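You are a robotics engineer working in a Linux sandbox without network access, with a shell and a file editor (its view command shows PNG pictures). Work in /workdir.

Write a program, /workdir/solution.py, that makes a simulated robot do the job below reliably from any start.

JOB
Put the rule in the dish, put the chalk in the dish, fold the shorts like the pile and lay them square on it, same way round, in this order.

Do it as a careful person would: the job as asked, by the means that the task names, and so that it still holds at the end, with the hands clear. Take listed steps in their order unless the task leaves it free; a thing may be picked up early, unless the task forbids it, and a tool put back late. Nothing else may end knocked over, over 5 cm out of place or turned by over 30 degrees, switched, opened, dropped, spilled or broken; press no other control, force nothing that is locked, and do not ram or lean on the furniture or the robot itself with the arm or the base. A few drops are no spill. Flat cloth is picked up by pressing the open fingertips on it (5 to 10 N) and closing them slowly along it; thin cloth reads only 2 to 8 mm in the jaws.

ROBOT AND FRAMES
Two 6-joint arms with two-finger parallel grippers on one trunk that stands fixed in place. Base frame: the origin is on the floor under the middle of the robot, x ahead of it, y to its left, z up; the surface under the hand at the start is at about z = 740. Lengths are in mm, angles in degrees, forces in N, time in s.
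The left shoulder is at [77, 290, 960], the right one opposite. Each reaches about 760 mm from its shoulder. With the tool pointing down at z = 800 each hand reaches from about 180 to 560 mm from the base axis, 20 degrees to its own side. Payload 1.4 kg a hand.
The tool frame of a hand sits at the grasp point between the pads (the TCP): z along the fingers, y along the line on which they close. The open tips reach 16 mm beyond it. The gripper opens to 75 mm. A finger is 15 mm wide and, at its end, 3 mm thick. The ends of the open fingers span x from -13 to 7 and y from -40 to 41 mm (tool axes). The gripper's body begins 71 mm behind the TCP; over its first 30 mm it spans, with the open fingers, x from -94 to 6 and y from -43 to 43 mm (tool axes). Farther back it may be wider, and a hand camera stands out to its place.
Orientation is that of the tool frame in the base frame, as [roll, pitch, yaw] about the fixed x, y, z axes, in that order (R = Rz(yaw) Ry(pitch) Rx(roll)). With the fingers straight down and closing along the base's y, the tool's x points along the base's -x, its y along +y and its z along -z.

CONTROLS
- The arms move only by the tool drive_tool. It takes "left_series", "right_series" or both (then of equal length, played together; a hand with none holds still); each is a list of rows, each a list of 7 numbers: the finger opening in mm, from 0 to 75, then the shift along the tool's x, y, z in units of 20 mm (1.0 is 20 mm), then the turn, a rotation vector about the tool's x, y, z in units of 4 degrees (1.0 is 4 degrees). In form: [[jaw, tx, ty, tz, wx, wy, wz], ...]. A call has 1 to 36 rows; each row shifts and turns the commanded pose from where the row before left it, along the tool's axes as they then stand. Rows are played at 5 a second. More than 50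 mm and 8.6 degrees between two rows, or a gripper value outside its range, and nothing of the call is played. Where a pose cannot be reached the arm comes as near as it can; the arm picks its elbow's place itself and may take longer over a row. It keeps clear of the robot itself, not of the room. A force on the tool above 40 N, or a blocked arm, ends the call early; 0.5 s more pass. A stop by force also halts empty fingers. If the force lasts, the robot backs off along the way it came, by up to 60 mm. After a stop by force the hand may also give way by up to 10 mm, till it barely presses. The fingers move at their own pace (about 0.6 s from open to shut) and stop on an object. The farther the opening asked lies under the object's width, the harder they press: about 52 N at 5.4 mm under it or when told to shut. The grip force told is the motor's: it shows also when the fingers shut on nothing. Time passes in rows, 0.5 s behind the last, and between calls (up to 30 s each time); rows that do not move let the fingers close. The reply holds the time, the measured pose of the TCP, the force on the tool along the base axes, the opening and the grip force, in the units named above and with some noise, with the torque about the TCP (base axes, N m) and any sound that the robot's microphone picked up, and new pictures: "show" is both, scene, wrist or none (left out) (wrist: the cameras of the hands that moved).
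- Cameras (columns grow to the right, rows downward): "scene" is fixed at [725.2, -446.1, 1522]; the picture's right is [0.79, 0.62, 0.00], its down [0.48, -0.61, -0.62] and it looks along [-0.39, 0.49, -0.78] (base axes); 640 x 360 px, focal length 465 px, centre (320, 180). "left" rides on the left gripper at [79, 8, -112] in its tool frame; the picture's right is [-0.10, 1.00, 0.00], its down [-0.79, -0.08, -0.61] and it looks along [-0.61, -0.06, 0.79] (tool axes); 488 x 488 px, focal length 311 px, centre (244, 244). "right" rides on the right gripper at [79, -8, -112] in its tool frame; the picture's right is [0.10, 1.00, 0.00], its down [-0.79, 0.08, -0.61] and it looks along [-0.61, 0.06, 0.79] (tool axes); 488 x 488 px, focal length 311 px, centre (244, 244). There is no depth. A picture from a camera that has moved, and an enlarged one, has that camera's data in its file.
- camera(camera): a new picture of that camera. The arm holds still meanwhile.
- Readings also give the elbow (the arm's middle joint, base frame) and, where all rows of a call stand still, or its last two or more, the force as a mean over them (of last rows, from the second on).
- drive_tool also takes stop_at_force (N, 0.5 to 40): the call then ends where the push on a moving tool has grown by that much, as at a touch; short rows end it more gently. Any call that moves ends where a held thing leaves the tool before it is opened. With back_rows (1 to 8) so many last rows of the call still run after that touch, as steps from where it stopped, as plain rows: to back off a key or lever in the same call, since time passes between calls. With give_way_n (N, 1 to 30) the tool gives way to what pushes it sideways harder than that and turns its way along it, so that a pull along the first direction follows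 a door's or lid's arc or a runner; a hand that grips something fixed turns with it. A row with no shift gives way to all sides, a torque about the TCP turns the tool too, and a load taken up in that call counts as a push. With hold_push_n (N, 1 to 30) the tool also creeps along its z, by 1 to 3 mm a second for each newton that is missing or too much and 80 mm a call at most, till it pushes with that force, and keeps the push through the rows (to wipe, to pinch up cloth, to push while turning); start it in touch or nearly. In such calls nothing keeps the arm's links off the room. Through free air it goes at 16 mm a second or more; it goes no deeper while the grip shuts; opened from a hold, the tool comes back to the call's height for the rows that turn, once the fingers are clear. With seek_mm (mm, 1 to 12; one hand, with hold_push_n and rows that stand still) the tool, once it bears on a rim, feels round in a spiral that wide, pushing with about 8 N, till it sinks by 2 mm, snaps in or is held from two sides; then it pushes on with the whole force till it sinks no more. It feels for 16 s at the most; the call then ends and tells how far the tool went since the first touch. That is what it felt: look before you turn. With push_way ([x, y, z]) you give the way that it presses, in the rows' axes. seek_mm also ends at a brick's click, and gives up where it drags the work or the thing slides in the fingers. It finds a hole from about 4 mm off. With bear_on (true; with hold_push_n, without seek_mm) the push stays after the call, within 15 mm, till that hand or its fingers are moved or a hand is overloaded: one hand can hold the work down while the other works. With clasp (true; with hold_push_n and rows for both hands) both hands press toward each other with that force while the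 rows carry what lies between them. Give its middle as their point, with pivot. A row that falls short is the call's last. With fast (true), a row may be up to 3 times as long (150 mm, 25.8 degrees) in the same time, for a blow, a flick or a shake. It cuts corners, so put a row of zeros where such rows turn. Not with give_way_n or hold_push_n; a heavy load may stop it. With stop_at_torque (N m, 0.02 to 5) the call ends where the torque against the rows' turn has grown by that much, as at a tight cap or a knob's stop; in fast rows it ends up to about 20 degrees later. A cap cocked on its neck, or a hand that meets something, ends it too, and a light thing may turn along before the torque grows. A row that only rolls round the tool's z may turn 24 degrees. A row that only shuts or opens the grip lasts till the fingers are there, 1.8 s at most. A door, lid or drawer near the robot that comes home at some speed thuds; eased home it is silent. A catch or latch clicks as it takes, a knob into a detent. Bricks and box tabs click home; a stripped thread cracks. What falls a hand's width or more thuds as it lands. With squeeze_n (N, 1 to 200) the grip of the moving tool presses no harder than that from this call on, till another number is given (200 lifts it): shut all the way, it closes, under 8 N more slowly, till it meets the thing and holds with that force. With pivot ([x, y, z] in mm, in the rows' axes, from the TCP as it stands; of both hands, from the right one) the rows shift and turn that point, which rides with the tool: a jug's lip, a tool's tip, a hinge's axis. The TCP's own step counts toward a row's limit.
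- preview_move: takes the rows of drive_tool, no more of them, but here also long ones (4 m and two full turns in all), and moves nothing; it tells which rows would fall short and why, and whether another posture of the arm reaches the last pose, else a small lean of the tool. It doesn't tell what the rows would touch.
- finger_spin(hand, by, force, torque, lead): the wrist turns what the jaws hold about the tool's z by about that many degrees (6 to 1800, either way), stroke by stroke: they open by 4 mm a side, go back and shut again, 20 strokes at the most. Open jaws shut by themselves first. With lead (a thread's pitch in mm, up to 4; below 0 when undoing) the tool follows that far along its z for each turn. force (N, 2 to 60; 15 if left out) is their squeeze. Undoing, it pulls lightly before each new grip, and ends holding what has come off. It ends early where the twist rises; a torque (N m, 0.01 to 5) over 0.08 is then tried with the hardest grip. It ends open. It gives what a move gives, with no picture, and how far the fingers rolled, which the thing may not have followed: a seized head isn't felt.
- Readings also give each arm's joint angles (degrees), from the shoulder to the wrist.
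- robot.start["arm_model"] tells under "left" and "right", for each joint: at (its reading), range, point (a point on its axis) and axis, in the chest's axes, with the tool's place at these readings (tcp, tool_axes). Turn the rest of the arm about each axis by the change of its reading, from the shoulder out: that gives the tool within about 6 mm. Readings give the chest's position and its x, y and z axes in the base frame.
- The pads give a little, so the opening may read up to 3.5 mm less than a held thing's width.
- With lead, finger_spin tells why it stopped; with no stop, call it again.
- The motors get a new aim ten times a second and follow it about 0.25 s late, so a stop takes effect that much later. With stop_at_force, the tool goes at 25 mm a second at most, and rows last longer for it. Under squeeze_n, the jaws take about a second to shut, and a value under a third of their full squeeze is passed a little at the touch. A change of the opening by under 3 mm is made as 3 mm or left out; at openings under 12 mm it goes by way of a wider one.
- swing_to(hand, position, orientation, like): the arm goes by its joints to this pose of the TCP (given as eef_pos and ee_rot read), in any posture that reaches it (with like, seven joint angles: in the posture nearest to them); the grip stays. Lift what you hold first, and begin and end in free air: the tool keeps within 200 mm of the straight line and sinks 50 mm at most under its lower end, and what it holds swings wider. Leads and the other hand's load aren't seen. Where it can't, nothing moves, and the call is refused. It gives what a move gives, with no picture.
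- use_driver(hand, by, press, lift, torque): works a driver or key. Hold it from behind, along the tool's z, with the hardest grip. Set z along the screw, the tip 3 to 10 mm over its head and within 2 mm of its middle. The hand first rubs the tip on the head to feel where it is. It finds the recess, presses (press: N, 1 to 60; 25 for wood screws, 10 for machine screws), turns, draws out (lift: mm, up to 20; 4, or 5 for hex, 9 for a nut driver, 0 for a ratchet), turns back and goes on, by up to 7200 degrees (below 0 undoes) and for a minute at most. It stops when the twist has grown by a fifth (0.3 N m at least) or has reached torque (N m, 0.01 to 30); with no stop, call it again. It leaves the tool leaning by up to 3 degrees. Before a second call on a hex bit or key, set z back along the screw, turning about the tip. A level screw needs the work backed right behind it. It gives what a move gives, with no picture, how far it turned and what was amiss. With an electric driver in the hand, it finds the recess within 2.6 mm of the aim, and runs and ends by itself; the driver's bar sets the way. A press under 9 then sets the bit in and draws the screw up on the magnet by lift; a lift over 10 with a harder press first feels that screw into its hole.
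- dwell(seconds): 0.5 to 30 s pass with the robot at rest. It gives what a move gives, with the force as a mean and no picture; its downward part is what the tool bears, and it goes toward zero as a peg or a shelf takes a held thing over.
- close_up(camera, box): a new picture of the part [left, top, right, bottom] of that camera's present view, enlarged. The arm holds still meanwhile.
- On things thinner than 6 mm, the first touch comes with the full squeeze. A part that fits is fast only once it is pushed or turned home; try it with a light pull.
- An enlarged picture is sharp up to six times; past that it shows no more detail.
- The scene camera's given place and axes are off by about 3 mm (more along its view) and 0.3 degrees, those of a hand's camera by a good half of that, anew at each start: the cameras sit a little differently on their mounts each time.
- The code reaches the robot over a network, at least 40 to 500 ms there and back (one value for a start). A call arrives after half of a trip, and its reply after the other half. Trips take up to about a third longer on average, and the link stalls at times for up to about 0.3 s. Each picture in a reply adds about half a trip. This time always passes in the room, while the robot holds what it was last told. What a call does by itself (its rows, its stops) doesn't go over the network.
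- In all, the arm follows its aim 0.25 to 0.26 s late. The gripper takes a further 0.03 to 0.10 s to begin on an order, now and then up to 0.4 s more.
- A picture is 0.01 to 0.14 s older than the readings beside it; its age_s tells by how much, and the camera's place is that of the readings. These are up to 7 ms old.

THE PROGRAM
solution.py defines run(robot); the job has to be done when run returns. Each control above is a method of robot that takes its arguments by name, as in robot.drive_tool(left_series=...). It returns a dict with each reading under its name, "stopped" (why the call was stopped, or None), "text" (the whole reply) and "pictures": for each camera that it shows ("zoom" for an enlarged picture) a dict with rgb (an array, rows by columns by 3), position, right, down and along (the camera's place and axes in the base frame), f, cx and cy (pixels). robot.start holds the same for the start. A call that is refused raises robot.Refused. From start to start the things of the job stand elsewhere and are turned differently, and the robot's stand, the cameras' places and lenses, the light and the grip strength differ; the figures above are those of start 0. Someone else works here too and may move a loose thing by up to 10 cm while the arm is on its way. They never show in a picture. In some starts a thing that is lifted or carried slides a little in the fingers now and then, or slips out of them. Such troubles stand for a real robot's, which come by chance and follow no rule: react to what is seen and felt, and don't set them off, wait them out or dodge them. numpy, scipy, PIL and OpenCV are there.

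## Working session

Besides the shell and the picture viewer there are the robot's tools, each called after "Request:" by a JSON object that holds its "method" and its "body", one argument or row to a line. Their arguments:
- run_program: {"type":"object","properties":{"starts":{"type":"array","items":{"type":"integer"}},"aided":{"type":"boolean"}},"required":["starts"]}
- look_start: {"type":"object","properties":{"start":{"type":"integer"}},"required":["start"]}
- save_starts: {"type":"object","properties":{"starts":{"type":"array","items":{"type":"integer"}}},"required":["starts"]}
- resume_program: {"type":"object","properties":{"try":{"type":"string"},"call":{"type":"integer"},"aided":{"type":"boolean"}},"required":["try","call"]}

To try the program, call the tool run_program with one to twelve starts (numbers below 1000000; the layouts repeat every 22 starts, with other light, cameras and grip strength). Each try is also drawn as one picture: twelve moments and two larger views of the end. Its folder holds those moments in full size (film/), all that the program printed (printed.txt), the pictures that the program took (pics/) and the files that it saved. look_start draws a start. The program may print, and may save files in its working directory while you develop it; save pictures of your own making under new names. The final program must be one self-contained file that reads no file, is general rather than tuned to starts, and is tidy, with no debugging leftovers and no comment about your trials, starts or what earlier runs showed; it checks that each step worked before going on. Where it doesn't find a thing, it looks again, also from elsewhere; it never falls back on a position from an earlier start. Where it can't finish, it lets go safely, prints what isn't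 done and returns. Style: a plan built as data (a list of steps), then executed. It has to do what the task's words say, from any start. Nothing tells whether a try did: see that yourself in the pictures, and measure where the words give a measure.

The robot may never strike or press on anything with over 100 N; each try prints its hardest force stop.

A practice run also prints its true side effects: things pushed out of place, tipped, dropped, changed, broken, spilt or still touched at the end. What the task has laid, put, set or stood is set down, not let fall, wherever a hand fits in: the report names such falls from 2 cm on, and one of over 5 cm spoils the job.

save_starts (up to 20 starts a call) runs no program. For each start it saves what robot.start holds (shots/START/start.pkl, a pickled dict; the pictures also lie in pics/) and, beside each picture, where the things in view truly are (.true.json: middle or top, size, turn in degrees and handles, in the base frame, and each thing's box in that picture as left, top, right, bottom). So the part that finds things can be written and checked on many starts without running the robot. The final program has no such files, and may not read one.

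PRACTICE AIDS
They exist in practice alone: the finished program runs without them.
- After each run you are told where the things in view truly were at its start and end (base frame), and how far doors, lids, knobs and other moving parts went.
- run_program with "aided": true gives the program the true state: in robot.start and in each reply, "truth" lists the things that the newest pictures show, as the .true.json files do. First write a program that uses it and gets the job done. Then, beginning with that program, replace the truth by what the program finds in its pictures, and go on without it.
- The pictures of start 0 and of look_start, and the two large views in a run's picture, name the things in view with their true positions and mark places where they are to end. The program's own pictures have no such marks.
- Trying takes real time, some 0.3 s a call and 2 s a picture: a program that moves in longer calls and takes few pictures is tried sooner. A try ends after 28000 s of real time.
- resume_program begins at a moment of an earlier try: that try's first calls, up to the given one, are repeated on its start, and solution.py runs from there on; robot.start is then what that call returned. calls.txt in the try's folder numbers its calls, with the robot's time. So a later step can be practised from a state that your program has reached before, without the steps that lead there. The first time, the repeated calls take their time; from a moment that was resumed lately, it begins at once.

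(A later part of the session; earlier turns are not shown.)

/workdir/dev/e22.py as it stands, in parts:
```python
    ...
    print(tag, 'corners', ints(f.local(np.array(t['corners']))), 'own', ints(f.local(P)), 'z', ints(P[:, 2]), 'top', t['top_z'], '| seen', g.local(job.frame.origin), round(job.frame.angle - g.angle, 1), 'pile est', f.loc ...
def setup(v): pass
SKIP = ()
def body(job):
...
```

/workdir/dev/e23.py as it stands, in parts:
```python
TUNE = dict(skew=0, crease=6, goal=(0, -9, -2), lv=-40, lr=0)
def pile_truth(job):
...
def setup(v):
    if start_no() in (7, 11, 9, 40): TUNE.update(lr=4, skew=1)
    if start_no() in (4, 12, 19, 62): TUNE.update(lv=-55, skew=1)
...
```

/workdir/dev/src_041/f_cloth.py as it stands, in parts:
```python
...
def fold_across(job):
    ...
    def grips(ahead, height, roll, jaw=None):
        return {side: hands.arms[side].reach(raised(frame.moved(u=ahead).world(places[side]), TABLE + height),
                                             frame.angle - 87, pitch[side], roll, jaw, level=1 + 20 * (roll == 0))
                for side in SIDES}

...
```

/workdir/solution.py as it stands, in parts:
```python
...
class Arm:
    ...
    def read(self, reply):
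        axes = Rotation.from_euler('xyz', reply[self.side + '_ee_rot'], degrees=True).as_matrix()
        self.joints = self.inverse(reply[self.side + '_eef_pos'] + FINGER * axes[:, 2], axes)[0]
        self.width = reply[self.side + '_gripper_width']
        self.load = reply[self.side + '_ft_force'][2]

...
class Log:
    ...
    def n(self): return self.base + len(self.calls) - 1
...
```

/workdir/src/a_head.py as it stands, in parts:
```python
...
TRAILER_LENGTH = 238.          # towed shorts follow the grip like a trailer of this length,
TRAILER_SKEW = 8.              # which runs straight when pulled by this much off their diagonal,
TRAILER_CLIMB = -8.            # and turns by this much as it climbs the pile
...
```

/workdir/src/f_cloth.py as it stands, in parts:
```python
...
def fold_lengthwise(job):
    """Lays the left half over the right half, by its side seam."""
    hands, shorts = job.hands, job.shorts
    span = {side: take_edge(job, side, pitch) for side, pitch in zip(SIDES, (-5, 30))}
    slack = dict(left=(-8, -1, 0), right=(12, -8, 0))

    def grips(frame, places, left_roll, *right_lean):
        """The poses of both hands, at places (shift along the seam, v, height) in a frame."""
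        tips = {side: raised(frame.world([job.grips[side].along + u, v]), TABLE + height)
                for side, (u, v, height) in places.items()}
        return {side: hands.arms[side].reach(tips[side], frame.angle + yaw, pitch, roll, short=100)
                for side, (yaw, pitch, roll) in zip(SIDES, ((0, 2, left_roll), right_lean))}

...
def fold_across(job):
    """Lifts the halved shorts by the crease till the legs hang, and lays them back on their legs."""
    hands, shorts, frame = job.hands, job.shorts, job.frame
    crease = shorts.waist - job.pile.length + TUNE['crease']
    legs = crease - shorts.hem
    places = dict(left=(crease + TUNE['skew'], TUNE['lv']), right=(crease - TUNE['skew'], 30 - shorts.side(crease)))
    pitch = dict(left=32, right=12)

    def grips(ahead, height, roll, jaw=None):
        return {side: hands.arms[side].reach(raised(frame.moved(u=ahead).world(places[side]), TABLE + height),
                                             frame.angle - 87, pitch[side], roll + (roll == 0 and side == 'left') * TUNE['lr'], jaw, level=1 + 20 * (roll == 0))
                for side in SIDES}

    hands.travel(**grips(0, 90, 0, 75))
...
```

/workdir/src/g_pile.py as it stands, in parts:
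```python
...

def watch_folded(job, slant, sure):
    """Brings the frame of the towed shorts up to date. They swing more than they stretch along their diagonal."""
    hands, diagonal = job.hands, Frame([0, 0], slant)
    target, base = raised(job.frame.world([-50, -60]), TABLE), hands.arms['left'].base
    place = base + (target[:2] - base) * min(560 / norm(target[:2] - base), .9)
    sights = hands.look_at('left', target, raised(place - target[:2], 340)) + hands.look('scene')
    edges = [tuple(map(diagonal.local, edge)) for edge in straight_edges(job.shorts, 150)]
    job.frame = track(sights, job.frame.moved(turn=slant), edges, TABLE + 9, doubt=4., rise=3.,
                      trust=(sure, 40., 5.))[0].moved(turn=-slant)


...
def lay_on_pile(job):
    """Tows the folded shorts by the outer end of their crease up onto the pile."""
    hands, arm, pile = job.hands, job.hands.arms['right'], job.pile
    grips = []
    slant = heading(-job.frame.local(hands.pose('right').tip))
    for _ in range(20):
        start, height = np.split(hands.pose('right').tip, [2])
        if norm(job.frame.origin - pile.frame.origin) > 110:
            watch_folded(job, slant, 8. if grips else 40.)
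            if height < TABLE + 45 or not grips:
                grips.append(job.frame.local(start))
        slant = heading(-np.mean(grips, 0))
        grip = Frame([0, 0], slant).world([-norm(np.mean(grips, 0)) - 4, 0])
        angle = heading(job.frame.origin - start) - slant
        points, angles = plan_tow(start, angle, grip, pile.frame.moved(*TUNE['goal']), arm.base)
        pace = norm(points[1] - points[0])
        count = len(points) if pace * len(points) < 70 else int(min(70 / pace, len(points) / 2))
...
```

```bash
cd /workdir && cp -r src dev/src_042 && python3 - <<'E'
import re
p='src/f_cloth.py'; s=open(p).read()
s=s.replace("slack = dict(left=(-8, -1, 0), right=(12, -8, 0))","slack = dict(left=(-8, 9, 0), right=(12, 0, 0))")
s=s.replace("TUNE['lv']","-40").replace("roll + (roll == 0 and side == 'left') * TUNE['lr'], jaw, level","roll, jaw, level")
open(p,'w').write(s)
p='src/g_pile.py'; s=open(p).read()
s=s.replace("def watch_folded(job, slant, sure):","def watch_folded(job, slant, trust):").replace("trust=(sure, 40., 5.))[0]","trust=trust)[0]").replace("watch_folded(job, slant, 8. if grips else 40.)","watch_folded(job, slant, (8., 10., 3.) if grips else (40., 40., 5.))")
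open(p,'w').write(s)
p='src/a_head.py'; s=open(p).read()
s=s.replace("TRAILER_SKEW = 8.              #","TRAILER_SKEW = 8.5             #")
open(p,'w').write(s)
p='dev/e23.py'; s=open(p).read()
s=s.replace("TUNE = dict(skew=0, crease=6, goal=(0, -9, -2), lv=-40, lr=0)","TUNE = dict(skew=-1, crease=10, goal=(1, -9, -2))")
s=re.sub(r"def setup\(v\):\n.*\n.*\n","def setup(v): pass\n",s)
open('dev/e24.py','w').write(s)
E
dev/mk.sh dev/e24.py; grep -n "TUNE\|def setup" solution.py
```

```text
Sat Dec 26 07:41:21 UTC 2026
1039:    crease = shorts.waist - job.pile.length + TUNE['crease']
1041:    places = dict(left=(crease + TUNE['skew'], -40), right=(crease - TUNE['skew'], 30 - shorts.side(crease)))
1164:        points, angles = plan_tow(start, angle, grip, pile.frame.moved(*TUNE['goal']), arm.base)
1344:TUNE = dict(skew=-1, crease=10, goal=(1, -9, -2))
1357:def setup(v): pass
1359:    setup(variant('a')); print('TUNE', TUNE)
```

Request:
{"method": "run_program", "body": {
  "starts": [0,2,5,7,9,12,15,17,19,20,21,40],
  "aided": true
}}

```text
start 0: the program ran to its end; ended at 429 s after 270 calls; force stops 0; side effects: none; picture: runs/043_start0/film.png
truly, at the start (base frame, mm): rule middle [520.0, 260.0, 751.0], turned 97.0 degrees; crew dish top [311.0, 161.0, 744.0], turned -105.0 degrees; chalk middle [643.0, 185.0, 751.0], turned -4.0 degrees; work shorts middle [468.0, -260.0, 743.0], its own corners (two of the hem, then the upper outer ends) [[259.0, 77.0, 746.0], [203.0, -555.0, 746.0], [691.0, -479.0, 747.0], [725.0, -87.0, 751.0]], the middle of its top edge [709.0, -281.0, 742.0], 100% lying open; dish middle [311.0, 161.0, 754.0], turned -105.0 degrees
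truly, at the end (base frame, mm): rule middle [305.0, 140.0, 755.0], turned 164.0 degrees; crew dish top [311.0, 161.0, 744.0], turned -105.0 degrees; chalk middle [320.0, 188.0, 755.0], turned -15.0 degrees; work shorts middle [376.0, -754.0, 782.0], its own corners (two of the hem, then the upper outer ends) [[463.0, -882.0, 773.0], [482.0, -912.0, 768.0], [529.0, -807.0, 775.0], [518.0, -810.0, 800.0]], the middle of its top edge [518.0, -619.0, 787.0], 30% lying open; folded shorts middle [391.0, -780.0, 764.0], turned -86.0 degrees; dish middle [311.0, 161.0, 754.0], turned -105.0 degrees; folded shorts middle [372.0, -780.0, 748.0], turned -88.0 degrees

start 2: the program ran to its end; ended at 399 s after 244 calls; force stops 0; side effects: none; picture: runs/043_start2/film.png
truly, at the start (base frame, mm): rule middle [495.0, 193.0, 751.0], turned -60.0 degrees; crew dish top [293.0, 205.0, 744.0], turned -95.0 degrees; chalk middle [626.0, 181.0, 751.0], turned 99.0 degrees; work shorts middle [468.0, -260.0, 743.0], its own corners (two of the hem, then the upper outer ends) [[259.0, 77.0, 746.0], [203.0, -555.0, 746.0], [691.0, -479.0, 747.0], [725.0, -87.0, 751.0]], the middle of its top edge [709.0, -281.0, 742.0], 100% lying open; dish middle [293.0, 205.0, 754.0], turned -95.0 degrees
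truly, at the end (base frame, mm): rule middle [291.0, 182.0, 755.0], turned -4.0 degrees; crew dish top [293.0, 205.0, 744.0], turned -95.0 degrees; chalk middle [295.0, 224.0, 755.0], turned -3.0 degrees; work shorts middle [464.0, -731.0, 783.0], its own corners (two of the hem, then the upper outer ends) [[558.0, -868.0, 773.0], [578.0, -888.0, 773.0], [617.0, -767.0, 774.0], [605.0, -783.0, 796.0]], the middle of its top edge [594.0, -591.0, 791.0], 30% lying open; dish middle [293.0, 205.0, 754.0], turned -95.0 degrees; folded shorts middle [474.0, -754.0, 764.0], turned -83.0 degrees; folded shorts middle [456.0, -753.0, 748.0], turned -86.0 degrees

start 5: the program ran to its end; ended at 530 s after 277 calls; force stops 0; side effects: none; picture: runs/043_start5/film.png
truly, at the start (base frame, mm): rule middle [437.0, 162.0, 751.0], turned -77.0 degrees; crew dish top [287.0, 146.0, 744.0], turned -92.0 degrees; chalk middle [559.0, 124.0, 751.0], turned 128.0 degrees; work shorts middle [468.0, -310.0, 743.0], its own corners (two of the hem, then the upper outer ends) [[259.0, 27.0, 746.0], [203.0, -605.0, 746.0], [691.0, -529.0, 747.0], [725.0, -137.0, 751.0]], the middle of its top edge [709.0, -331.0, 742.0], 100% lying open; dish middle [287.0, 146.0, 754.0], turned -92.0 degrees
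truly, at the end (base frame, mm): rule middle [286.0, 124.0, 755.0], turned -3.0 degrees; crew dish top [287.0, 146.0, 744.0], turned -92.0 degrees; chalk middle [290.0, 171.0, 755.0], turned 176.0 degrees; work shorts middle [488.0, -793.0, 782.0], its own corners (two of the hem, then the upper outer ends) [[575.0, -924.0, 773.0], [584.0, -963.0, 768.0], [643.0, -838.0, 775.0], [632.0, -840.0, 798.0]], the middle of its top edge [626.0, -649.0, 787.0], 31% lying open; folded shorts middle [495.0, -812.0, 764.0], turned -82.0 degrees; folded shorts middle [477.0, -812.0, 748.0], turned -84.0 degrees; dish middle [287.0, 146.0, 754.0], turned -92.0 degrees

start 7: the program ran to its end; ended at 484 s after 284 calls; force stops 0; side effects: none; picture: runs/043_start7/film.png
truly, at the start (base frame, mm): rule middle [422.0, 62.0, 751.0], turned -83.0 degrees; crew dish top [242.0, 111.0, 744.0], turned -93.0 degrees; chalk middle [566.0, 84.0, 751.0], turned 22.0 degrees; work shorts middle [418.0, -310.0, 743.0], its own corners (two of the hem, then the upper outer ends) [[209.0, 27.0, 746.0], [153.0, -605.0, 746.0], [641.0, -529.0, 747.0], [675.0, -137.0, 751.0]], the middle of its top edge [659.0, -331.0, 742.0], 100% lying open; dish middle [242.0, 111.0, 754.0], turned -93.0 degrees
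truly, at the end (base frame, mm): rule middle [250.0, 97.0, 755.0], turned -4.0 degrees; crew dish top [242.0, 111.0, 744.0], turned -93.0 degrees; chalk middle [277.0, 135.0, 755.0], turned -3.0 degrees; work shorts middle [451.0, -803.0, 782.0], its own corners (two of the hem, then the upper outer ends) [[528.0, -944.0, 773.0], [535.0, -973.0, 772.0], [603.0, -859.0, 774.0], [593.0, -863.0, 796.0]], the middle of its top edge [600.0, -671.0, 789.0], 31% lying open; folded shorts middle [457.0, -823.0, 764.0], turned -87.0 degrees; folded shorts middle [438.0, -825.0, 748.0], turned -90.0 degrees; dish middle [242.0, 111.0, 754.0], turned -93.0 degrees

start 9: the program ran to its end; ended at 382 s after 244 calls; force stops 0; side effects: none; picture: runs/043_start9/film.png
truly, at the start (base frame, mm): rule middle [462.0, 168.0, 751.0], turned -143.0 degrees; crew dish top [298.0, 225.0, 744.0], turned -97.0 degrees; chalk middle [536.0, 282.0, 751.0], turned 98.0 degrees; work shorts middle [468.0, -210.0, 743.0], its own corners (two of the hem, then the upper outer ends) [[259.0, 127.0, 746.0], [203.0, -505.0, 746.0], [691.0, -429.0, 747.0], [725.0, -37.0, 751.0]], the middle of its top edge [709.0, -231.0, 742.0], 100% lying open; dish middle [298.0, 225.0, 754.0], turned -97.0 degrees
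truly, at the end (base frame, mm): rule middle [295.0, 201.0, 755.0], turned 174.0 degrees; crew dish top [298.0, 225.0, 744.0], turned -97.0 degrees; chalk middle [301.0, 247.0, 755.0], turned 171.0 degrees; work shorts middle [482.0, -719.0, 782.0], its own corners (two of the hem, then the upper outer ends) [[565.0, -875.0, 774.0], [584.0, -874.0, 780.0], [641.0, -755.0, 774.0], [634.0, -766.0, 794.0]], the middle of its top edge [618.0, -573.0, 790.0], 31% lying open; dish middle [298.0, 225.0, 754.0], turned -97.0 degrees; folded shorts middle [479.0, -740.0, 748.0], turned -86.0 degrees

start 12: the program ran to its end; ended at 422 s after 298 calls; force stops 0; side effects: none; picture: runs/043_start12/film.png
truly, at the start (base frame, mm): rule middle [494.0, 162.0, 751.0], turned -37.0 degrees; crew dish top [257.0, 96.0, 744.0], turned -90.0 degrees; chalk middle [501.0, 13.0, 751.0], turned 19.0 degrees; work shorts middle [418.0, -310.0, 743.0], its own corners (two of the hem, then the upper outer ends) [[209.0, 27.0, 746.0], [153.0, -605.0, 746.0], [641.0, -529.0, 747.0], [675.0, -137.0, 751.0]], the middle of its top edge [659.0, -331.0, 742.0], 100% lying open; dish middle [257.0, 96.0, 754.0], turned -90.0 degrees
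truly, at the end (base frame, mm): rule middle [273.0, 75.0, 755.0], turned 0.0 degrees; crew dish top [257.0, 96.0, 744.0], turned -90.0 degrees; chalk middle [275.0, 124.0, 755.0], turned -1.0 degrees; work shorts middle [420.0, -790.0, 781.0], its own corners (two of the hem, then the upper outer ends) [[438.0, -952.0, 773.0], [469.0, -960.0, 774.0], [549.0, -888.0, 773.0], [540.0, -905.0, 791.0]], the middle of its top edge [604.0, -721.0, 790.0], 31% lying open; folded shorts middle [425.0, -818.0, 764.0], turned -108.0 degrees; folded shorts middle [417.0, -802.0, 748.0], turned -110.0 degrees; dish middle [257.0, 96.0, 754.0], turned -90.0 degrees

start 15: the program ran to its end; ended at 433 s after 242 calls; force stops 0; side effects: none; picture: runs/043_start15/film.png
truly, at the start (base frame, mm): rule middle [545.0, 255.0, 751.0], turned 124.0 degrees; crew dish top [301.0, 183.0, 744.0], turned -90.0 degrees; chalk middle [520.0, 63.0, 751.0], turned -24.0 degrees; work shorts middle [468.0, -260.0, 743.0], its own corners (two of the hem, then the upper outer ends) [[259.0, 77.0, 746.0], [203.0, -555.0, 746.0], [691.0, -479.0, 747.0], [725.0, -87.0, 751.0]], the middle of its top edge [709.0, -281.0, 742.0], 100% lying open; dish middle [301.0, 183.0, 754.0], turned -90.0 degrees
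truly, at the end (base frame, mm): rule middle [301.0, 163.0, 755.0], turned 179.0 degrees; crew dish top [301.0, 183.0, 744.0], turned -90.0 degrees; chalk middle [302.0, 212.0, 755.0], turned -9.0 degrees; work shorts middle [424.0, -770.0, 782.0], its own corners (two of the hem, then the upper outer ends) [[495.0, -884.0, 774.0], [507.0, -943.0, 770.0], [578.0, -834.0, 777.0], [561.0, -826.0, 802.0]], the middle of its top edge [574.0, -640.0, 782.0], 31% lying open; dish middle [301.0, 183.0, 754.0], turned -90.0 degrees; folded shorts middle [430.0, -796.0, 764.0], turned -89.0 degrees; folded shorts middle [410.0, -799.0, 748.0], turned -91.0 degrees

start 17: the program ran to its end; ended at 412 s after 250 calls; force stops 0; side effects: none; picture: runs/043_start17/film.png
truly, at the start (base frame, mm): rule middle [414.0, 109.0, 751.0], turned -93.0 degrees; crew dish top [276.0, 115.0, 744.0], turned -97.0 degrees; chalk middle [483.0, 79.0, 751.0], turned -121.0 degrees; work shorts middle [418.0, -310.0, 743.0], its own corners (two of the hem, then the upper outer ends) [[209.0, 27.0, 746.0], [153.0, -605.0, 746.0], [641.0, -528.0, 747.0], [675.0, -137.0, 751.0]], the middle of its top edge [659.0, -331.0, 742.0], 100% lying open; dish middle [276.0, 115.0, 754.0], turned -97.0 degrees
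truly, at the end (base frame, mm): rule middle [274.0, 94.0, 755.0], turned -7.0 degrees; crew dish top [276.0, 115.0, 744.0], turned -97.0 degrees; chalk middle [280.0, 140.0, 755.0], turned 174.0 degrees; work shorts middle [341.0, -781.0, 782.0], its own corners (two of the hem, then the upper outer ends) [[399.0, -939.0, 774.0], [401.0, -964.0, 780.0], [488.0, -843.0, 775.0], [472.0, -860.0, 792.0]], the middle of its top edge [499.0, -667.0, 792.0], 31% lying open; folded shorts middle [354.0, -804.0, 764.0], turned -93.0 degrees; folded shorts middle [333.0, -800.0, 748.0], turned -96.0 degrees; dish middle [276.0, 115.0, 754.0], turned -97.0 degrees

start 19: the program ran to its end; ended at 430 s after 270 calls; force stops 0; side effects: none; picture: runs/043_start19/film.png
truly, at the start (base frame, mm): rule middle [486.0, 112.0, 751.0], turned -120.0 degrees; chalk middle [622.0, 16.0, 751.0], turned 125.0 degrees; work shorts middle [418.0, -310.0, 743.0], its own corners (two of the hem, then the upper outer ends) [[209.0, 27.0, 746.0], [153.0, -605.0, 746.0], [641.0, -528.0, 747.0], [675.0, -137.0, 751.0]], the middle of its top edge [659.0, -331.0, 742.0], 100% lying open; dish middle [245.0, 120.0, 754.0], turned -95.0 degrees
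truly, at the end (base frame, mm): rule middle [256.0, 102.0, 755.0], turned 175.0 degrees; crew dish top [245.0, 120.0, 744.0], turned -95.0 degrees; chalk middle [266.0, 146.0, 755.0], turned 174.0 degrees; work shorts middle [378.0, -786.0, 782.0], its own corners (two of the hem, then the upper outer ends) [[443.0, -942.0, 773.0], [461.0, -947.0, 778.0], [534.0, -835.0, 773.0], [526.0, -857.0, 789.0]], the middle of its top edge [532.0, -661.0, 790.0], 31% lying open; folded shorts middle [392.0, -803.0, 764.0], turned -88.0 degrees; folded shorts middle [373.0, -806.0, 748.0], turned -91.0 degrees; dish middle [245.0, 120.0, 754.0], turned -95.0 degrees

start 20: the program ran to its end; ended at 491 s after 273 calls; force stops 0; side effects: none; picture: runs/043_start20/film.png
truly, at the start (base frame, mm): rule middle [494.0, 129.0, 751.0], turned -135.0 degrees; crew dish top [318.0, 181.0, 744.0], turned -79.0 degrees; chalk middle [597.0, 140.0, 751.0], turned -81.0 degrees; work shorts middle [468.0, -260.0, 743.0], its own corners (two of the hem, then the upper outer ends) [[259.0, 77.0, 746.0], [203.0, -555.0, 746.0], [691.0, -479.0, 747.0], [725.0, -87.0, 751.0]], the middle of its top edge [709.0, -281.0, 742.0], 100% lying open; dish middle [318.0, 181.0, 754.0], turned -79.0 degrees
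truly, at the end (base frame, mm): rule middle [321.0, 158.0, 755.0], turned -168.0 degrees; crew dish top [318.0, 181.0, 744.0], turned -79.0 degrees; chalk middle [316.0, 204.0, 755.0], turned -168.0 degrees; work shorts middle [407.0, -770.0, 782.0], its own corners (two of the hem, then the upper outer ends) [[471.0, -933.0, 774.0], [488.0, -945.0, 776.0], [545.0, -836.0, 775.0], [536.0, -829.0, 805.0]], the middle of its top edge [548.0, -643.0, 784.0], 29% lying open; dish middle [318.0, 181.0, 754.0], turned -79.0 degrees; folded shorts middle [409.0, -797.0, 764.0], turned -88.0 degrees; folded shorts middle [390.0, -800.0, 748.0], turned -91.0 degrees

start 21: the program ran to its end; ended at 438 s after 243 calls; force stops 0; side effects: none; picture: runs/043_start21/film.png
truly, at the start (base frame, mm): rule middle [522.0, 95.0, 751.0], turned 63.0 degrees; crew dish top [313.0, 167.0, 744.0], turned -86.0 degrees; chalk middle [537.0, 212.0, 751.0], turned -61.0 degrees; work shorts middle [468.0, -260.0, 743.0], its own corners (two of the hem, then the upper outer ends) [[259.0, 77.0, 746.0], [203.0, -555.0, 746.0], [691.0, -479.0, 747.0], [725.0, -87.0, 751.0]], the middle of its top edge [709.0, -281.0, 742.0], 100% lying open; dish middle [313.0, 167.0, 754.0], turned -86.0 degrees
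truly, at the end (base frame, mm): rule middle [310.0, 145.0, 755.0], turned 4.0 degrees; crew dish top [313.0, 167.0, 744.0], turned -86.0 degrees; chalk middle [311.0, 193.0, 755.0], turned 4.0 degrees; work shorts middle [453.0, -766.0, 782.0], its own corners (two of the hem, then the upper outer ends) [[521.0, -923.0, 773.0], [531.0, -944.0, 777.0], [606.0, -818.0, 773.0], [590.0, -832.0, 793.0]], the middle of its top edge [602.0, -638.0, 793.0], 31% lying open; dish middle [313.0, 167.0, 754.0], turned -86.0 degrees; folded shorts middle [460.0, -787.0, 764.0], turned -85.0 degrees; folded shorts middle [442.0, -787.0, 748.0], turned -88.0 degrees

start 40: the program ran to its end; ended at 542 s after 282 calls; force stops 1, the hardest at 43 N; side effects: none; picture: runs/043_start40/film.png
truly, at the start (base frame, mm): rule middle [530.0, 338.0, 751.0], turned 17.0 degrees; crew dish top [345.0, 335.0, 744.0], turned -91.0 degrees; chalk middle [656.0, 228.0, 751.0], turned -162.0 degrees; work shorts middle [518.0, -110.0, 743.0], its own corners (two of the hem, then the upper outer ends) [[309.0, 227.0, 746.0], [253.0, -405.0, 746.0], [741.0, -329.0, 747.0], [775.0, 63.0, 751.0]], the middle of its top edge [759.0, -131.0, 742.0], 100% lying open; dish middle [345.0, 335.0, 754.0], turned -91.0 degrees
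truly, at the end (base frame, mm): rule middle [341.0, 314.0, 755.0], turned 0.0 degrees; crew dish top [345.0, 335.0, 744.0], turned -91.0 degrees; chalk middle [342.0, 360.0, 755.0], turned 180.0 degrees; work shorts middle [476.0, -569.0, 781.0], its own corners (two of the hem, then the upper outer ends) [[534.0, -714.0, 773.0], [555.0, -739.0, 769.0], [625.0, -644.0, 775.0], [610.0, -634.0, 793.0]], the middle of its top edge [635.0, -448.0, 785.0], 31% lying open; dish middle [345.0, 335.0, 754.0], turned -91.0 degrees; folded shorts middle [489.0, -598.0, 764.0], turned -97.0 degrees
```

```bash
cd /workdir; python3 dev/score.py 043; grep -h "! call" runs/043_start*/my.txt | head -30; cat dev/fin.py; python3 dev/fin.py 043 400 -1
```

```text
043:0   out waist  -1 crease  -7 spine  -1 hem -20 | size  -8 -21 ang -1.0 margin   4 | under  36 top 810 neck [-1 -7] | S1 [13, 21, -17, 0] S2hem [-54, -294] | [-0.1 0.2] 0.2 276
043:2   out waist   1 crease  -4 spine  -4 hem -13 | size  -3 -17 ang -0.6 margin   8 | under  28 top 817 neck [  0 -11] | S1 [25, 3, -17, -10] S2hem [-57, -299] | [3.6 4.2] 0.2 273
043:5   out waist  13 crease -12 spine  -5 hem   3 | size   1  -2 ang -2.4 margin   2 | under  39 top 807 neck [ 13 -15] | S1 [10, 30, -13, 16] S2hem [-62, -313] | [ 4.5 -6.3] -0.8 273
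043:7   out waist  12 crease  -8 spine  -4 hem  -5 | size   4  -9 ang -2.1 margin   3 | under  29 top 807 neck [ 12 -14] | S1 [11, 8, -6, 14] S2hem [-60, -305] | [4.8 3.2] 0.2 277
043:9   out waist   3 crease  -1 spine  -2 hem -16 | size   2 -18 ang  1.2 margin   7 | under  19 top 812 neck [-1 -5] | S1 [24, -13, -10, -2] S2hem [-74, -303] | [-0.4 -6.6] -0.7 275
043:12  out waist   1 crease  -2 spine  -3 hem -35 | size  -1 -38 ang -0.6 margin -13 | under  32 top 801 neck [  1 -11] | S1 [24, -14, -5, -5] S2hem [-51, -274] | [-3.2 0.9] 0.8 271
043:15  out waist   8 crease  -9 spine  -5 hem -10 | size  -1 -15 ang  0.7 margin   7 | under  60 top 803 neck [ 8 -5] | S1 [13, 33, -11, 17] S2hem [-64, -293] | [1. 1.3] 0.1 276
043:17  out waist  -1 crease   6 spine   4 hem  -1 | size   5   3 ang -2.3 margin   9 | under  25 top 812 neck [ -1 -14] | S1 [11, 13, -8, -1] S2hem [-78, -308] | [-5. -5.1] -0.7 274
043:19  out waist   6 crease   7 spine -13 hem -12 | size  13 -25 ang -1.4 margin   0 | under  18 top 804 neck [  6 -21] | S1 [27, -5, -11, -16] S2hem [-75, -291] | [ 8.4 -0.4] -0.6 276
043:20  out waist   5 crease  -1 spine  15 hem  -8 | size   4   7 ang -4.2 margin   0 | under  20 top 814 neck [ 5 -9] | S1 [17, 5, -7, 5] S2hem [-49, -307] | [-4.8 -3.7] -0.6 276
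043:21  out waist  16 crease   5 spine  10 hem   4 | size  21  14 ang -5.3 margin  -1 | under  23 top 810 neck [ 15 -22] | S1 [14, 7, -8, 6] S2hem [-83, -317] | [6.8 2.6] -0.2 277
043:40  out waist   2 crease  -4 spine   8 hem -27 | size  -2 -19 ang  3.8 margin  -2 | under  32 top 809 neck [-12   8] | S1 [18, 20, -19, 13] S2hem [-54, -290] | [-0.5 -2. ] -0.4 276
mean [  5.4  -2.5   0.  -11.7   2.9 -11.7  -1.2   2. ] sd [ 5.5  5.9  7.5 11.2  7.4 14.2  2.3  5.8]
  ! call 124 None ["left hand out of reach, approached as far as the arm can: row 1 (row 1: the arm would meet the robot's body; short by 0.0 mm and 0.0 degrees)"]
  ! call 125 None ["left hand out of reach, approached as far as the arm can: row 1 (row 1: the arm would meet the robot's body; short by 4.0 mm and 0.0 degrees)"]
  ! call 193 stopped in row 4 (left hand): the force on the tool passed its limit at 43 N (the readings are from after the stop); the commanded pose is now the measured one []
# python3 dev/fin.py run width offset.. : last pictures of all starts
import sys,pickle,glob,numpy as np,cv2
T=[]; w=int(sys.argv[2]); offs=list(map(int,sys.argv[3:]))
for d in sorted(glob.glob('/workdir/runs/%s_start*'%sys.argv[1])):
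    L=pickle.load(open(d+'/log.pkl','rb')); P=[i for i in range(len(L)) if L[i][2].get('pictures')]
    for o in offs:
        im=list(L[P[o]][2]['pictures'].values())[0]['rgb']; im=cv2.resize(im,(w,int(w*im.shape[0]/im.shape[1])),interpolation=cv2.INTER_AREA)
        cv2.putText(im,f"{d.split('start')[-1]}:{P[o]}",(3,14),0,.5,(255,255,0),1); T.append(im)
h=max(t.shape[0] for t in T); T=[np.pad(t,((0,h-t.shape[0]),(0,0),(0,0))) for t in T]
cols=max(1600//w//len(offs),1)*len(offs); T+=[np.zeros((h,w,3),np.uint8)]*(-len(T)%cols)
cv2.imwrite('/workdir/view/s.png',np.vstack([np.hstack(T[k:k+cols]) for k in range(0,len(T),cols)])[...,::-1])
```

View /workdir/view/s.png

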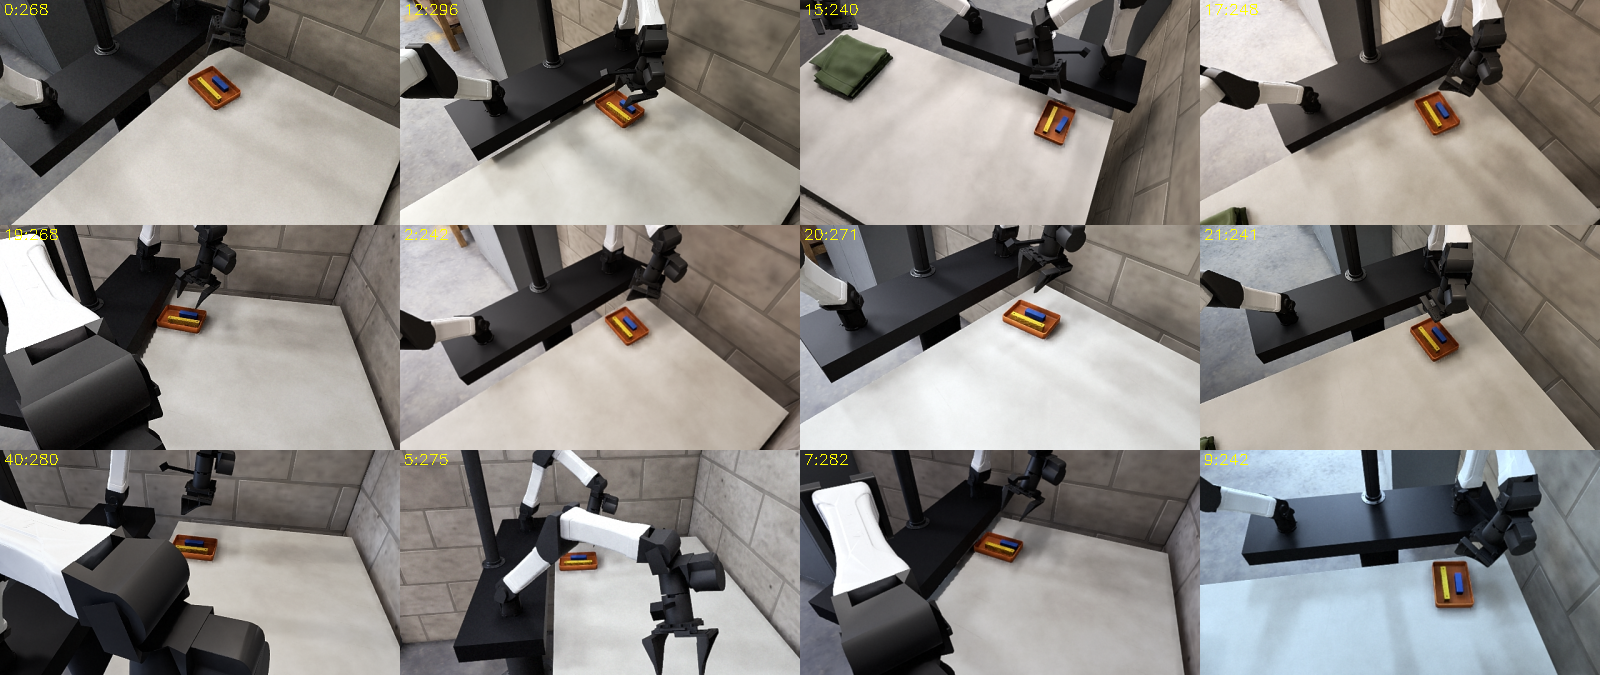

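```bash
cd /workdir && python3 dev/fin.py 043 400 -3
```

```text
(no output)
```

View /workdir/view/s.png

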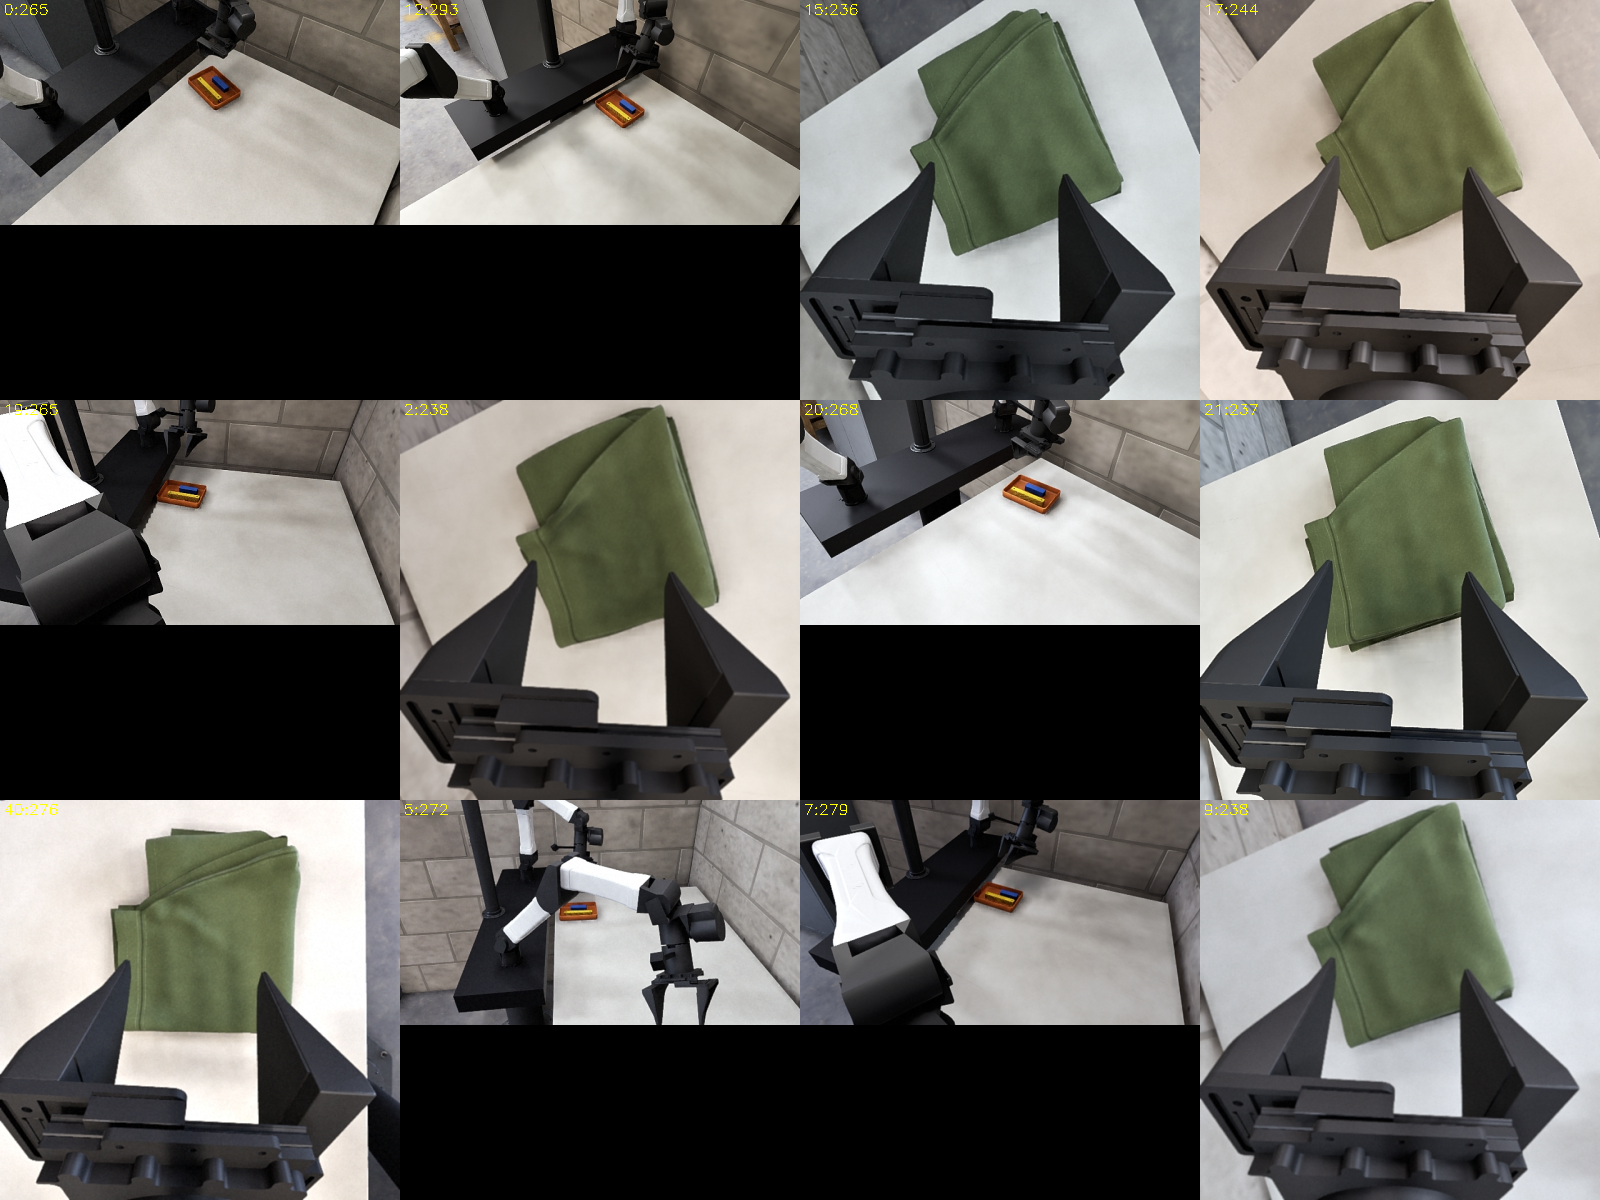

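```bash
cd /workdir && cat dev/s1.py dev/pv.py; cat runs/043_start12/my.txt | cut -c1-230
```

```text
# python3 dev/s1.py run tag offsets : pictures after a checkpoint for all starts
import sys,pickle,glob,re,numpy as np,cv2
T=[]; offs=list(map(int,sys.argv[4:])); w=int(sys.argv[3])
for d in sorted(glob.glob('/workdir/runs/%s_start*'%sys.argv[1])):
    m=re.search(r'checkpoint %s call (\d+)'%sys.argv[2],open(d+'/my.txt').read())
    if not m: continue
    L=pickle.load(open(d+'/log.pkl','rb')); b=int(m[1])
    after=[i for i in range(b,len(L)) if L[i][2].get('pictures')]; before=[i for i in range(b) if L[i][2].get('pictures')]
    for o in offs:
        try: i=after[o-1] if o>0 else before[o]
        except IndexError: T.append(np.zeros((w,w,3),np.uint8)); continue
        im=list(L[i][2]['pictures'].values())[0]['rgb']; im=cv2.resize(im,(w,int(w*im.shape[0]/im.shape[1])),interpolation=cv2.INTER_AREA); im=np.pad(im,((0,w-im.shape[0]),(0,0),(0,0)))
        cv2.putText(im,f"{d.split('start')[-1]}:{i}",(3,14),0,.5,(255,255,0),1); T.append(im)
cols=max(1600//w//len(offs),1)*len(offs)
T+=[np.zeros((w,w,3),np.uint8)]*(-len(T)%cols)
cv2.imwrite('/workdir/view/s.png',np.vstack([np.hstack(T[k:k+cols]) for k in range(0,len(T),cols)])[...,::-1])
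# python3 dev/pv.py run cols width call[:cam] ...
import sys,pickle,numpy as np,cv2
L=pickle.load(open(sys.argv[1]+'/log.pkl','rb')); cols,w=int(sys.argv[2]),int(sys.argv[3]); T=[]
sel=[]
for a in sys.argv[4:]:
    if '-' in a:
        a,*cam=a.split(':'); x,y=map(int,a.split('-')); sel+=[(i,c) for i in range(x,min(y+1,len(L))) for c in L[i][2].get('pictures',{}) if not cam or c in cam[0].split(',')]
    else: sel+=[(int(a),c) for c in L[int(a)][2].get('pictures',{})]
for i,c in sel:
    im=L[i][2]['pictures'][c]['rgb']; im=cv2.resize(im,(w,int(w*im.shape[0]/im.shape[1])),interpolation=cv2.INTER_AREA); cv2.putText(im,f'{i} {c}',(3,14),0,.45,(255,255,0),1); T.append(im)
rows=[]
for k in range(0,len(T),cols):
    r=T[k:k+cols]; h=max(t.shape[0] for t in r); r=[np.pad(t,((0,h-t.shape[0]),(0,0),(0,0))) for t in r]; rows.append(np.hstack(r+[np.zeros((h,w,3),np.uint8)]*(cols-len(r))))
cv2.imwrite('/workdir/view/s.png',np.vstack(rows)[...,::-1]); print(len(T))
TUNE {'skew': -1, 'crease': 10, 'goal': (1, -9, -2)}
survey F(366.1 -306.8 -4.9) None
== checkpoint survey call 49 clock 82.4 real 95
put_in_dish F(366.1 -306.8 -4.9) None
== checkpoint put_in_dish call 75 clock 113.0 real 135
put_in_dish F(366.1 -306.8 -4.9) None
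== checkpoint put_in_dish call 108 clock 149.9 real 179
   track 119 F(366.1 -306.8 -4.9) -> F(365.1 -306.4 -4.7) sd [0.3 0.3 0.1] z 745.5 truth [[-183, 320], [-187, -315], [293, -199], [295, 194], [295, -1]]
   track 119 F(365.1 -306.4 -4.7) -> F(363.3 -306.2 -4.8) sd [2.  1.  0.4] z 744.0 truth [[-182, 319], [-185, -315], [295, -199], [296, 195], [297, 0]]
   track 119 F(365.1 -306.4 -4.7) -> F(371.8 -309.2 -4.5) sd [1.9 1.3 0.5] z 744.0 truth [[-189, 322], [-195, -312], [286, -198], [289, 196], [288, 1]]
   need stroke F(251.3 -47.3 -4.8) [ -1.9 -23.8]
  ! call 124 None ["left hand out of reach, approached as far as the arm can: row 1 (row 1: the arm would meet the robot's body; short by 0.0 mm and 0.0 degrees)"]
  ! call 125 None ["left hand out of reach, approached as far as the arm can: row 1 (row 1: the arm would meet the robot's body; short by 4.0 mm and 0.0 degrees)"]
   track 137 F(365.1 -306.4 -4.7) -> F(362.1 -313.1 -3.9) sd [0.4 0.5 0.1] z 742.8 truth [[-182, 313], [-189, -306], [293, -196], [298, 198], [297, 2]]
   track 137 F(362.1 -313.1 -3.9) -> F(366.7 -315.1 -2.9) sd [2.  1.  0.5] z 744.0 truth [[-181, 318], [-199, -301], [285, -200], [297, 194], [293, -1]]
   track 137 F(362.1 -313.1 -3.9) -> F(367.7 -319.2 -2.8) sd [1.9 1.2 0.4] z 744.0 truth [[-182, 323], [-200, -297], [283, -196], [296, 198], [292, 2]]
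make_room F(362.1 -313.1 -3.9) None
== checkpoint make_room call 140 clock 207.6 real 274
   track 142 F(366.7 -315.1 -2.9) -> F(369.3 -317.8 -2.8) sd [1.5 0.8 0.3] z 744.0 truth [[-183, 321], [-202, -298], [282, -198], [294, 196], [290, 1]]
   track 151 F(367.7 -319.2 -2.8) -> F(362.6 -314.0 -3.3) sd [2.7 2.6 0.7] z 743.9 truth [[-158, 322], [-192, -304], [290, -196], [297, 198], [295, 2]]
   track 163 F(445.0 -28.0 -5.0) -> F(450.9 2.0 -0.7) sd [1.  0.9 0.2] z 742.9 truth [[-181, -140], [-184, -315], [295, -191], [267, -95], [291, -13]]
S1 result hem [ 24.2 -13.7] waist [-4.9 -5.1] z [756. 743. 743. 769.] top 771.0
fold_lengthwise F(450.9 2.0 -0.7) None
== checkpoint fold_lengthwise call 173 clock 267.8 real 666
   track 183 F(450.9 2.0 -0.7) -> F(445.7 -2.2 1.0) sd [0.9 0.6 0.2] z 745.7 truth [[-164, -319], [-188, -305], [294, -197], [289, -202], [296, -12]]
locate_halved F(445.7 -2.2 1.0) None
== checkpoint locate_halved call 184 clock 289.7 real 687
   track 200 F(605.3 -718.8 -21.7) -> F(598.6 -713.1 -18.5) sd [0.9 0.7 0.2] z 761.1 truth [[-419, 270], [-446, 276], [-28, 538], [-31, 532], [-87, 713]]
measure_pile F(445.7 -2.2 1.0) (F(603.4 -708.3 -17.2), np.float64(270.7289727391307), np.float64(772.1196477705212))
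== checkpoint measure_pile call 201 clock 307.1 real 709
make_way F(445.7 -2.2 1.0) (F(603.4 -708.3 -17.2), np.float64(270.7289727391307), np.float64(772.1196477705212))
== checkpoint make_way call 202 clock 307.9 real 710
S2 result F(726.0 -35.0 0.6) corners [[-267, -266], [-51, -274], [-2, 7], [-267, -1]] own [[-95, -287], [-51, -274], [0, -179], [0, -195]] top 786.0
fold_across F(705.6 -17.8 1.0) (F(603.4 -708.3 -17.2), np.float64(270.7289727391307), np.float64(772.1196477705212))
== checkpoint fold_across call 220 clock 349.5 real 1108
   track 223 F(705.6 -17.8 48.8) -> F(717.0 -29.3 48.4) sd [1.4 2.1 0.7] z 747.2 truth [[-275, -133], [-236, -157], [-131, -131], [-143, -141], [2, -10]]
   tow 223 grip [-242.2 -246. ] to go 799 angle 8.4 end -2.0
   track 227 F(698.4 -50.0 53.9) -> F(684.7 -51.3 56.1) sd [1.2 2.1 0.8] z 749.2 truth [[-267, -142], [-226, -165], [-123, -134], [-134, -145], [3, -8]]
   tow 227 grip [-241.4 -243.3] to go 741 angle 16.8 end -2.0
   track 231 F(674.1 -76.9 62.0) -> F(661.5 -71.8 64.3) sd [1.  1.9 0.8] z 744.4 truth [[-272, -145], [-232, -167], [-128, -135], [-139, -146], [-3, -8]]
   tow 231 grip [-242.1 -243.9] to go 686 angle 26.1 end -2.0
   track 235 F(646.8 -122.2 71.4) -> F(636.9 -127.8 73.1) sd [0.8 1.7 0.6] z 751.0 truth [[-266, -142], [-226, -165], [-123, -133], [-134, -144], [3, -7]]
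   tow 235 grip [-241.9 -242.6] to go 613 angle 32.1 end -2.0
   track 239 F(636.0 -177.5 77.1) -> F(629.1 -180.3 79.4) sd [0.9 1.8 0.7] z 749.2 truth [[-274, -138], [-234, -161], [-128, -130], [-140, -141], [-2, -3]]
   tow 239 grip [-242.9 -241.5] to go 544 angle 35.4 end -2.0
   track 243 F(634.1 -232.4 80.2) -> F(622.1 -248.8 82.9) sd [1.6 2.5 0.8] z 749.7 truth [[-268, -138], [-228, -160], [-122, -130], [-134, -142], [3, -4]]
   tow 243 grip [-242.9 -241.5] to go 484 angle 36.6 end -2.0
   track 247 F(630.6 -306.0 81.4) -> F(626.1 -324.2 83.1) sd [2.3 3.  0.9] z 750.6 truth [[-286, -134], [-236, -157], [-126, -129], [-138, -140], [0, -3]]
   tow 247 grip [-242.9 -241.5] to go 422 angle 34.5 end -2.0
   track 251 F(636.8 -364.0 79.4) -> F(638.7 -381.3 79.0) sd [2.5 3.5 1. ] z 751.0 truth [[-294, -135], [-239, -161], [-130, -133], [-141, -145], [-4, -6]]
   tow 251 grip [-242.9 -241.5] to go 369 angle 29.2 end -2.0
   track 255 F(649.1 -417.4 74.0) -> F(653.6 -431.0 72.5) sd [4.  4.6 1.3] z 751.8 truth [[-299, -136], [-244, -165], [-134, -138], [-145, -150], [-6, -14]]
   tow 255 grip [-242.9 -241.5] to go 314 angle 21.4 end -2.0
   track 259 F(662.0 -473.3 66.2) -> F(671.8 -476.7 67.5) sd [6.  7.3 2.2] z 750.5 truth [[-302, -115], [-265, -148], [-150, -134], [-160, -145], [-13, -20]]
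   tow 259 grip [-242.9 -241.5] to go 260 angle 8.2 end -2.0
   track 263 F(683.6 -545.3 53.0) -> F(685.7 -544.2 51.7) sd [3.9 5.6 1.9] z 748.5 truth [[-269, -140], [-238, -166], [-136, -144], [-147, -155], [-4, -23]]
   tow 263 grip [-242.9 -241.5] to go 201 angle -3.5 end -2.0
   track 267 F(685.1 -607.5 41.4) -> F(687.5 -614.2 42.7) sd [5.8 8.  2.5] z 750.6 truth [[-262, -120], [-233, -148], [-138, -124], [-150, -139], [-1, -12]]
   tow 267 grip [-242.9 -241.5] to go 145 angle -14.6 end -2.0
   tow 268 grip [-242.9 -241.5] to go 90 angle -17.2 end -2.0
   tow 269 grip [-242.9 -241.5] to go 56 angle -19.3 end -2.1
lay_on_pile F(601.6 -718.2 -19.3) (F(603.4 -708.3 -17.2), np.float64(270.7289727391307), np.float64(772.1196477705212))
== checkpoint lay_on_pile call 278 clock 402.1 real 1610
   track 284 F(603.4 -708.3 -17.2) -> F(597.9 -711.4 -18.0) sd [2.9 2.8 0.7] z 786.3 truth [[-78, -278], [-46, -276], [8, -183], [5, -202], [9, -7]]
LAID corners [[-53, -280], [1, -3], [-267, -5], [-276, -274]] own [[-85, -282], [-53, -280], [1, -187], [-3, -206], [1, -11]] z [773, 774, 773, 791, 790] top 801.0 | seen [-4.3 -4.6] -0.8 pile est [-3.2  0.9] 0.8 271
locate_on_pile F(597.9 -711.4 -18.0) (F(603.4 -708.3 -17.2), np.float64(270.7289727391307), np.float64(772.1196477705212))
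== checkpoint locate_on_pile call 287 clock 411.9 real 1625
check_dish F(597.9 -711.4 -18.0) (F(603.4 -708.3 -17.2), np.float64(270.7289727391307), np.float64(772.1196477705212))
== checkpoint check_dish call 298 clock 421.9 real 1640
```

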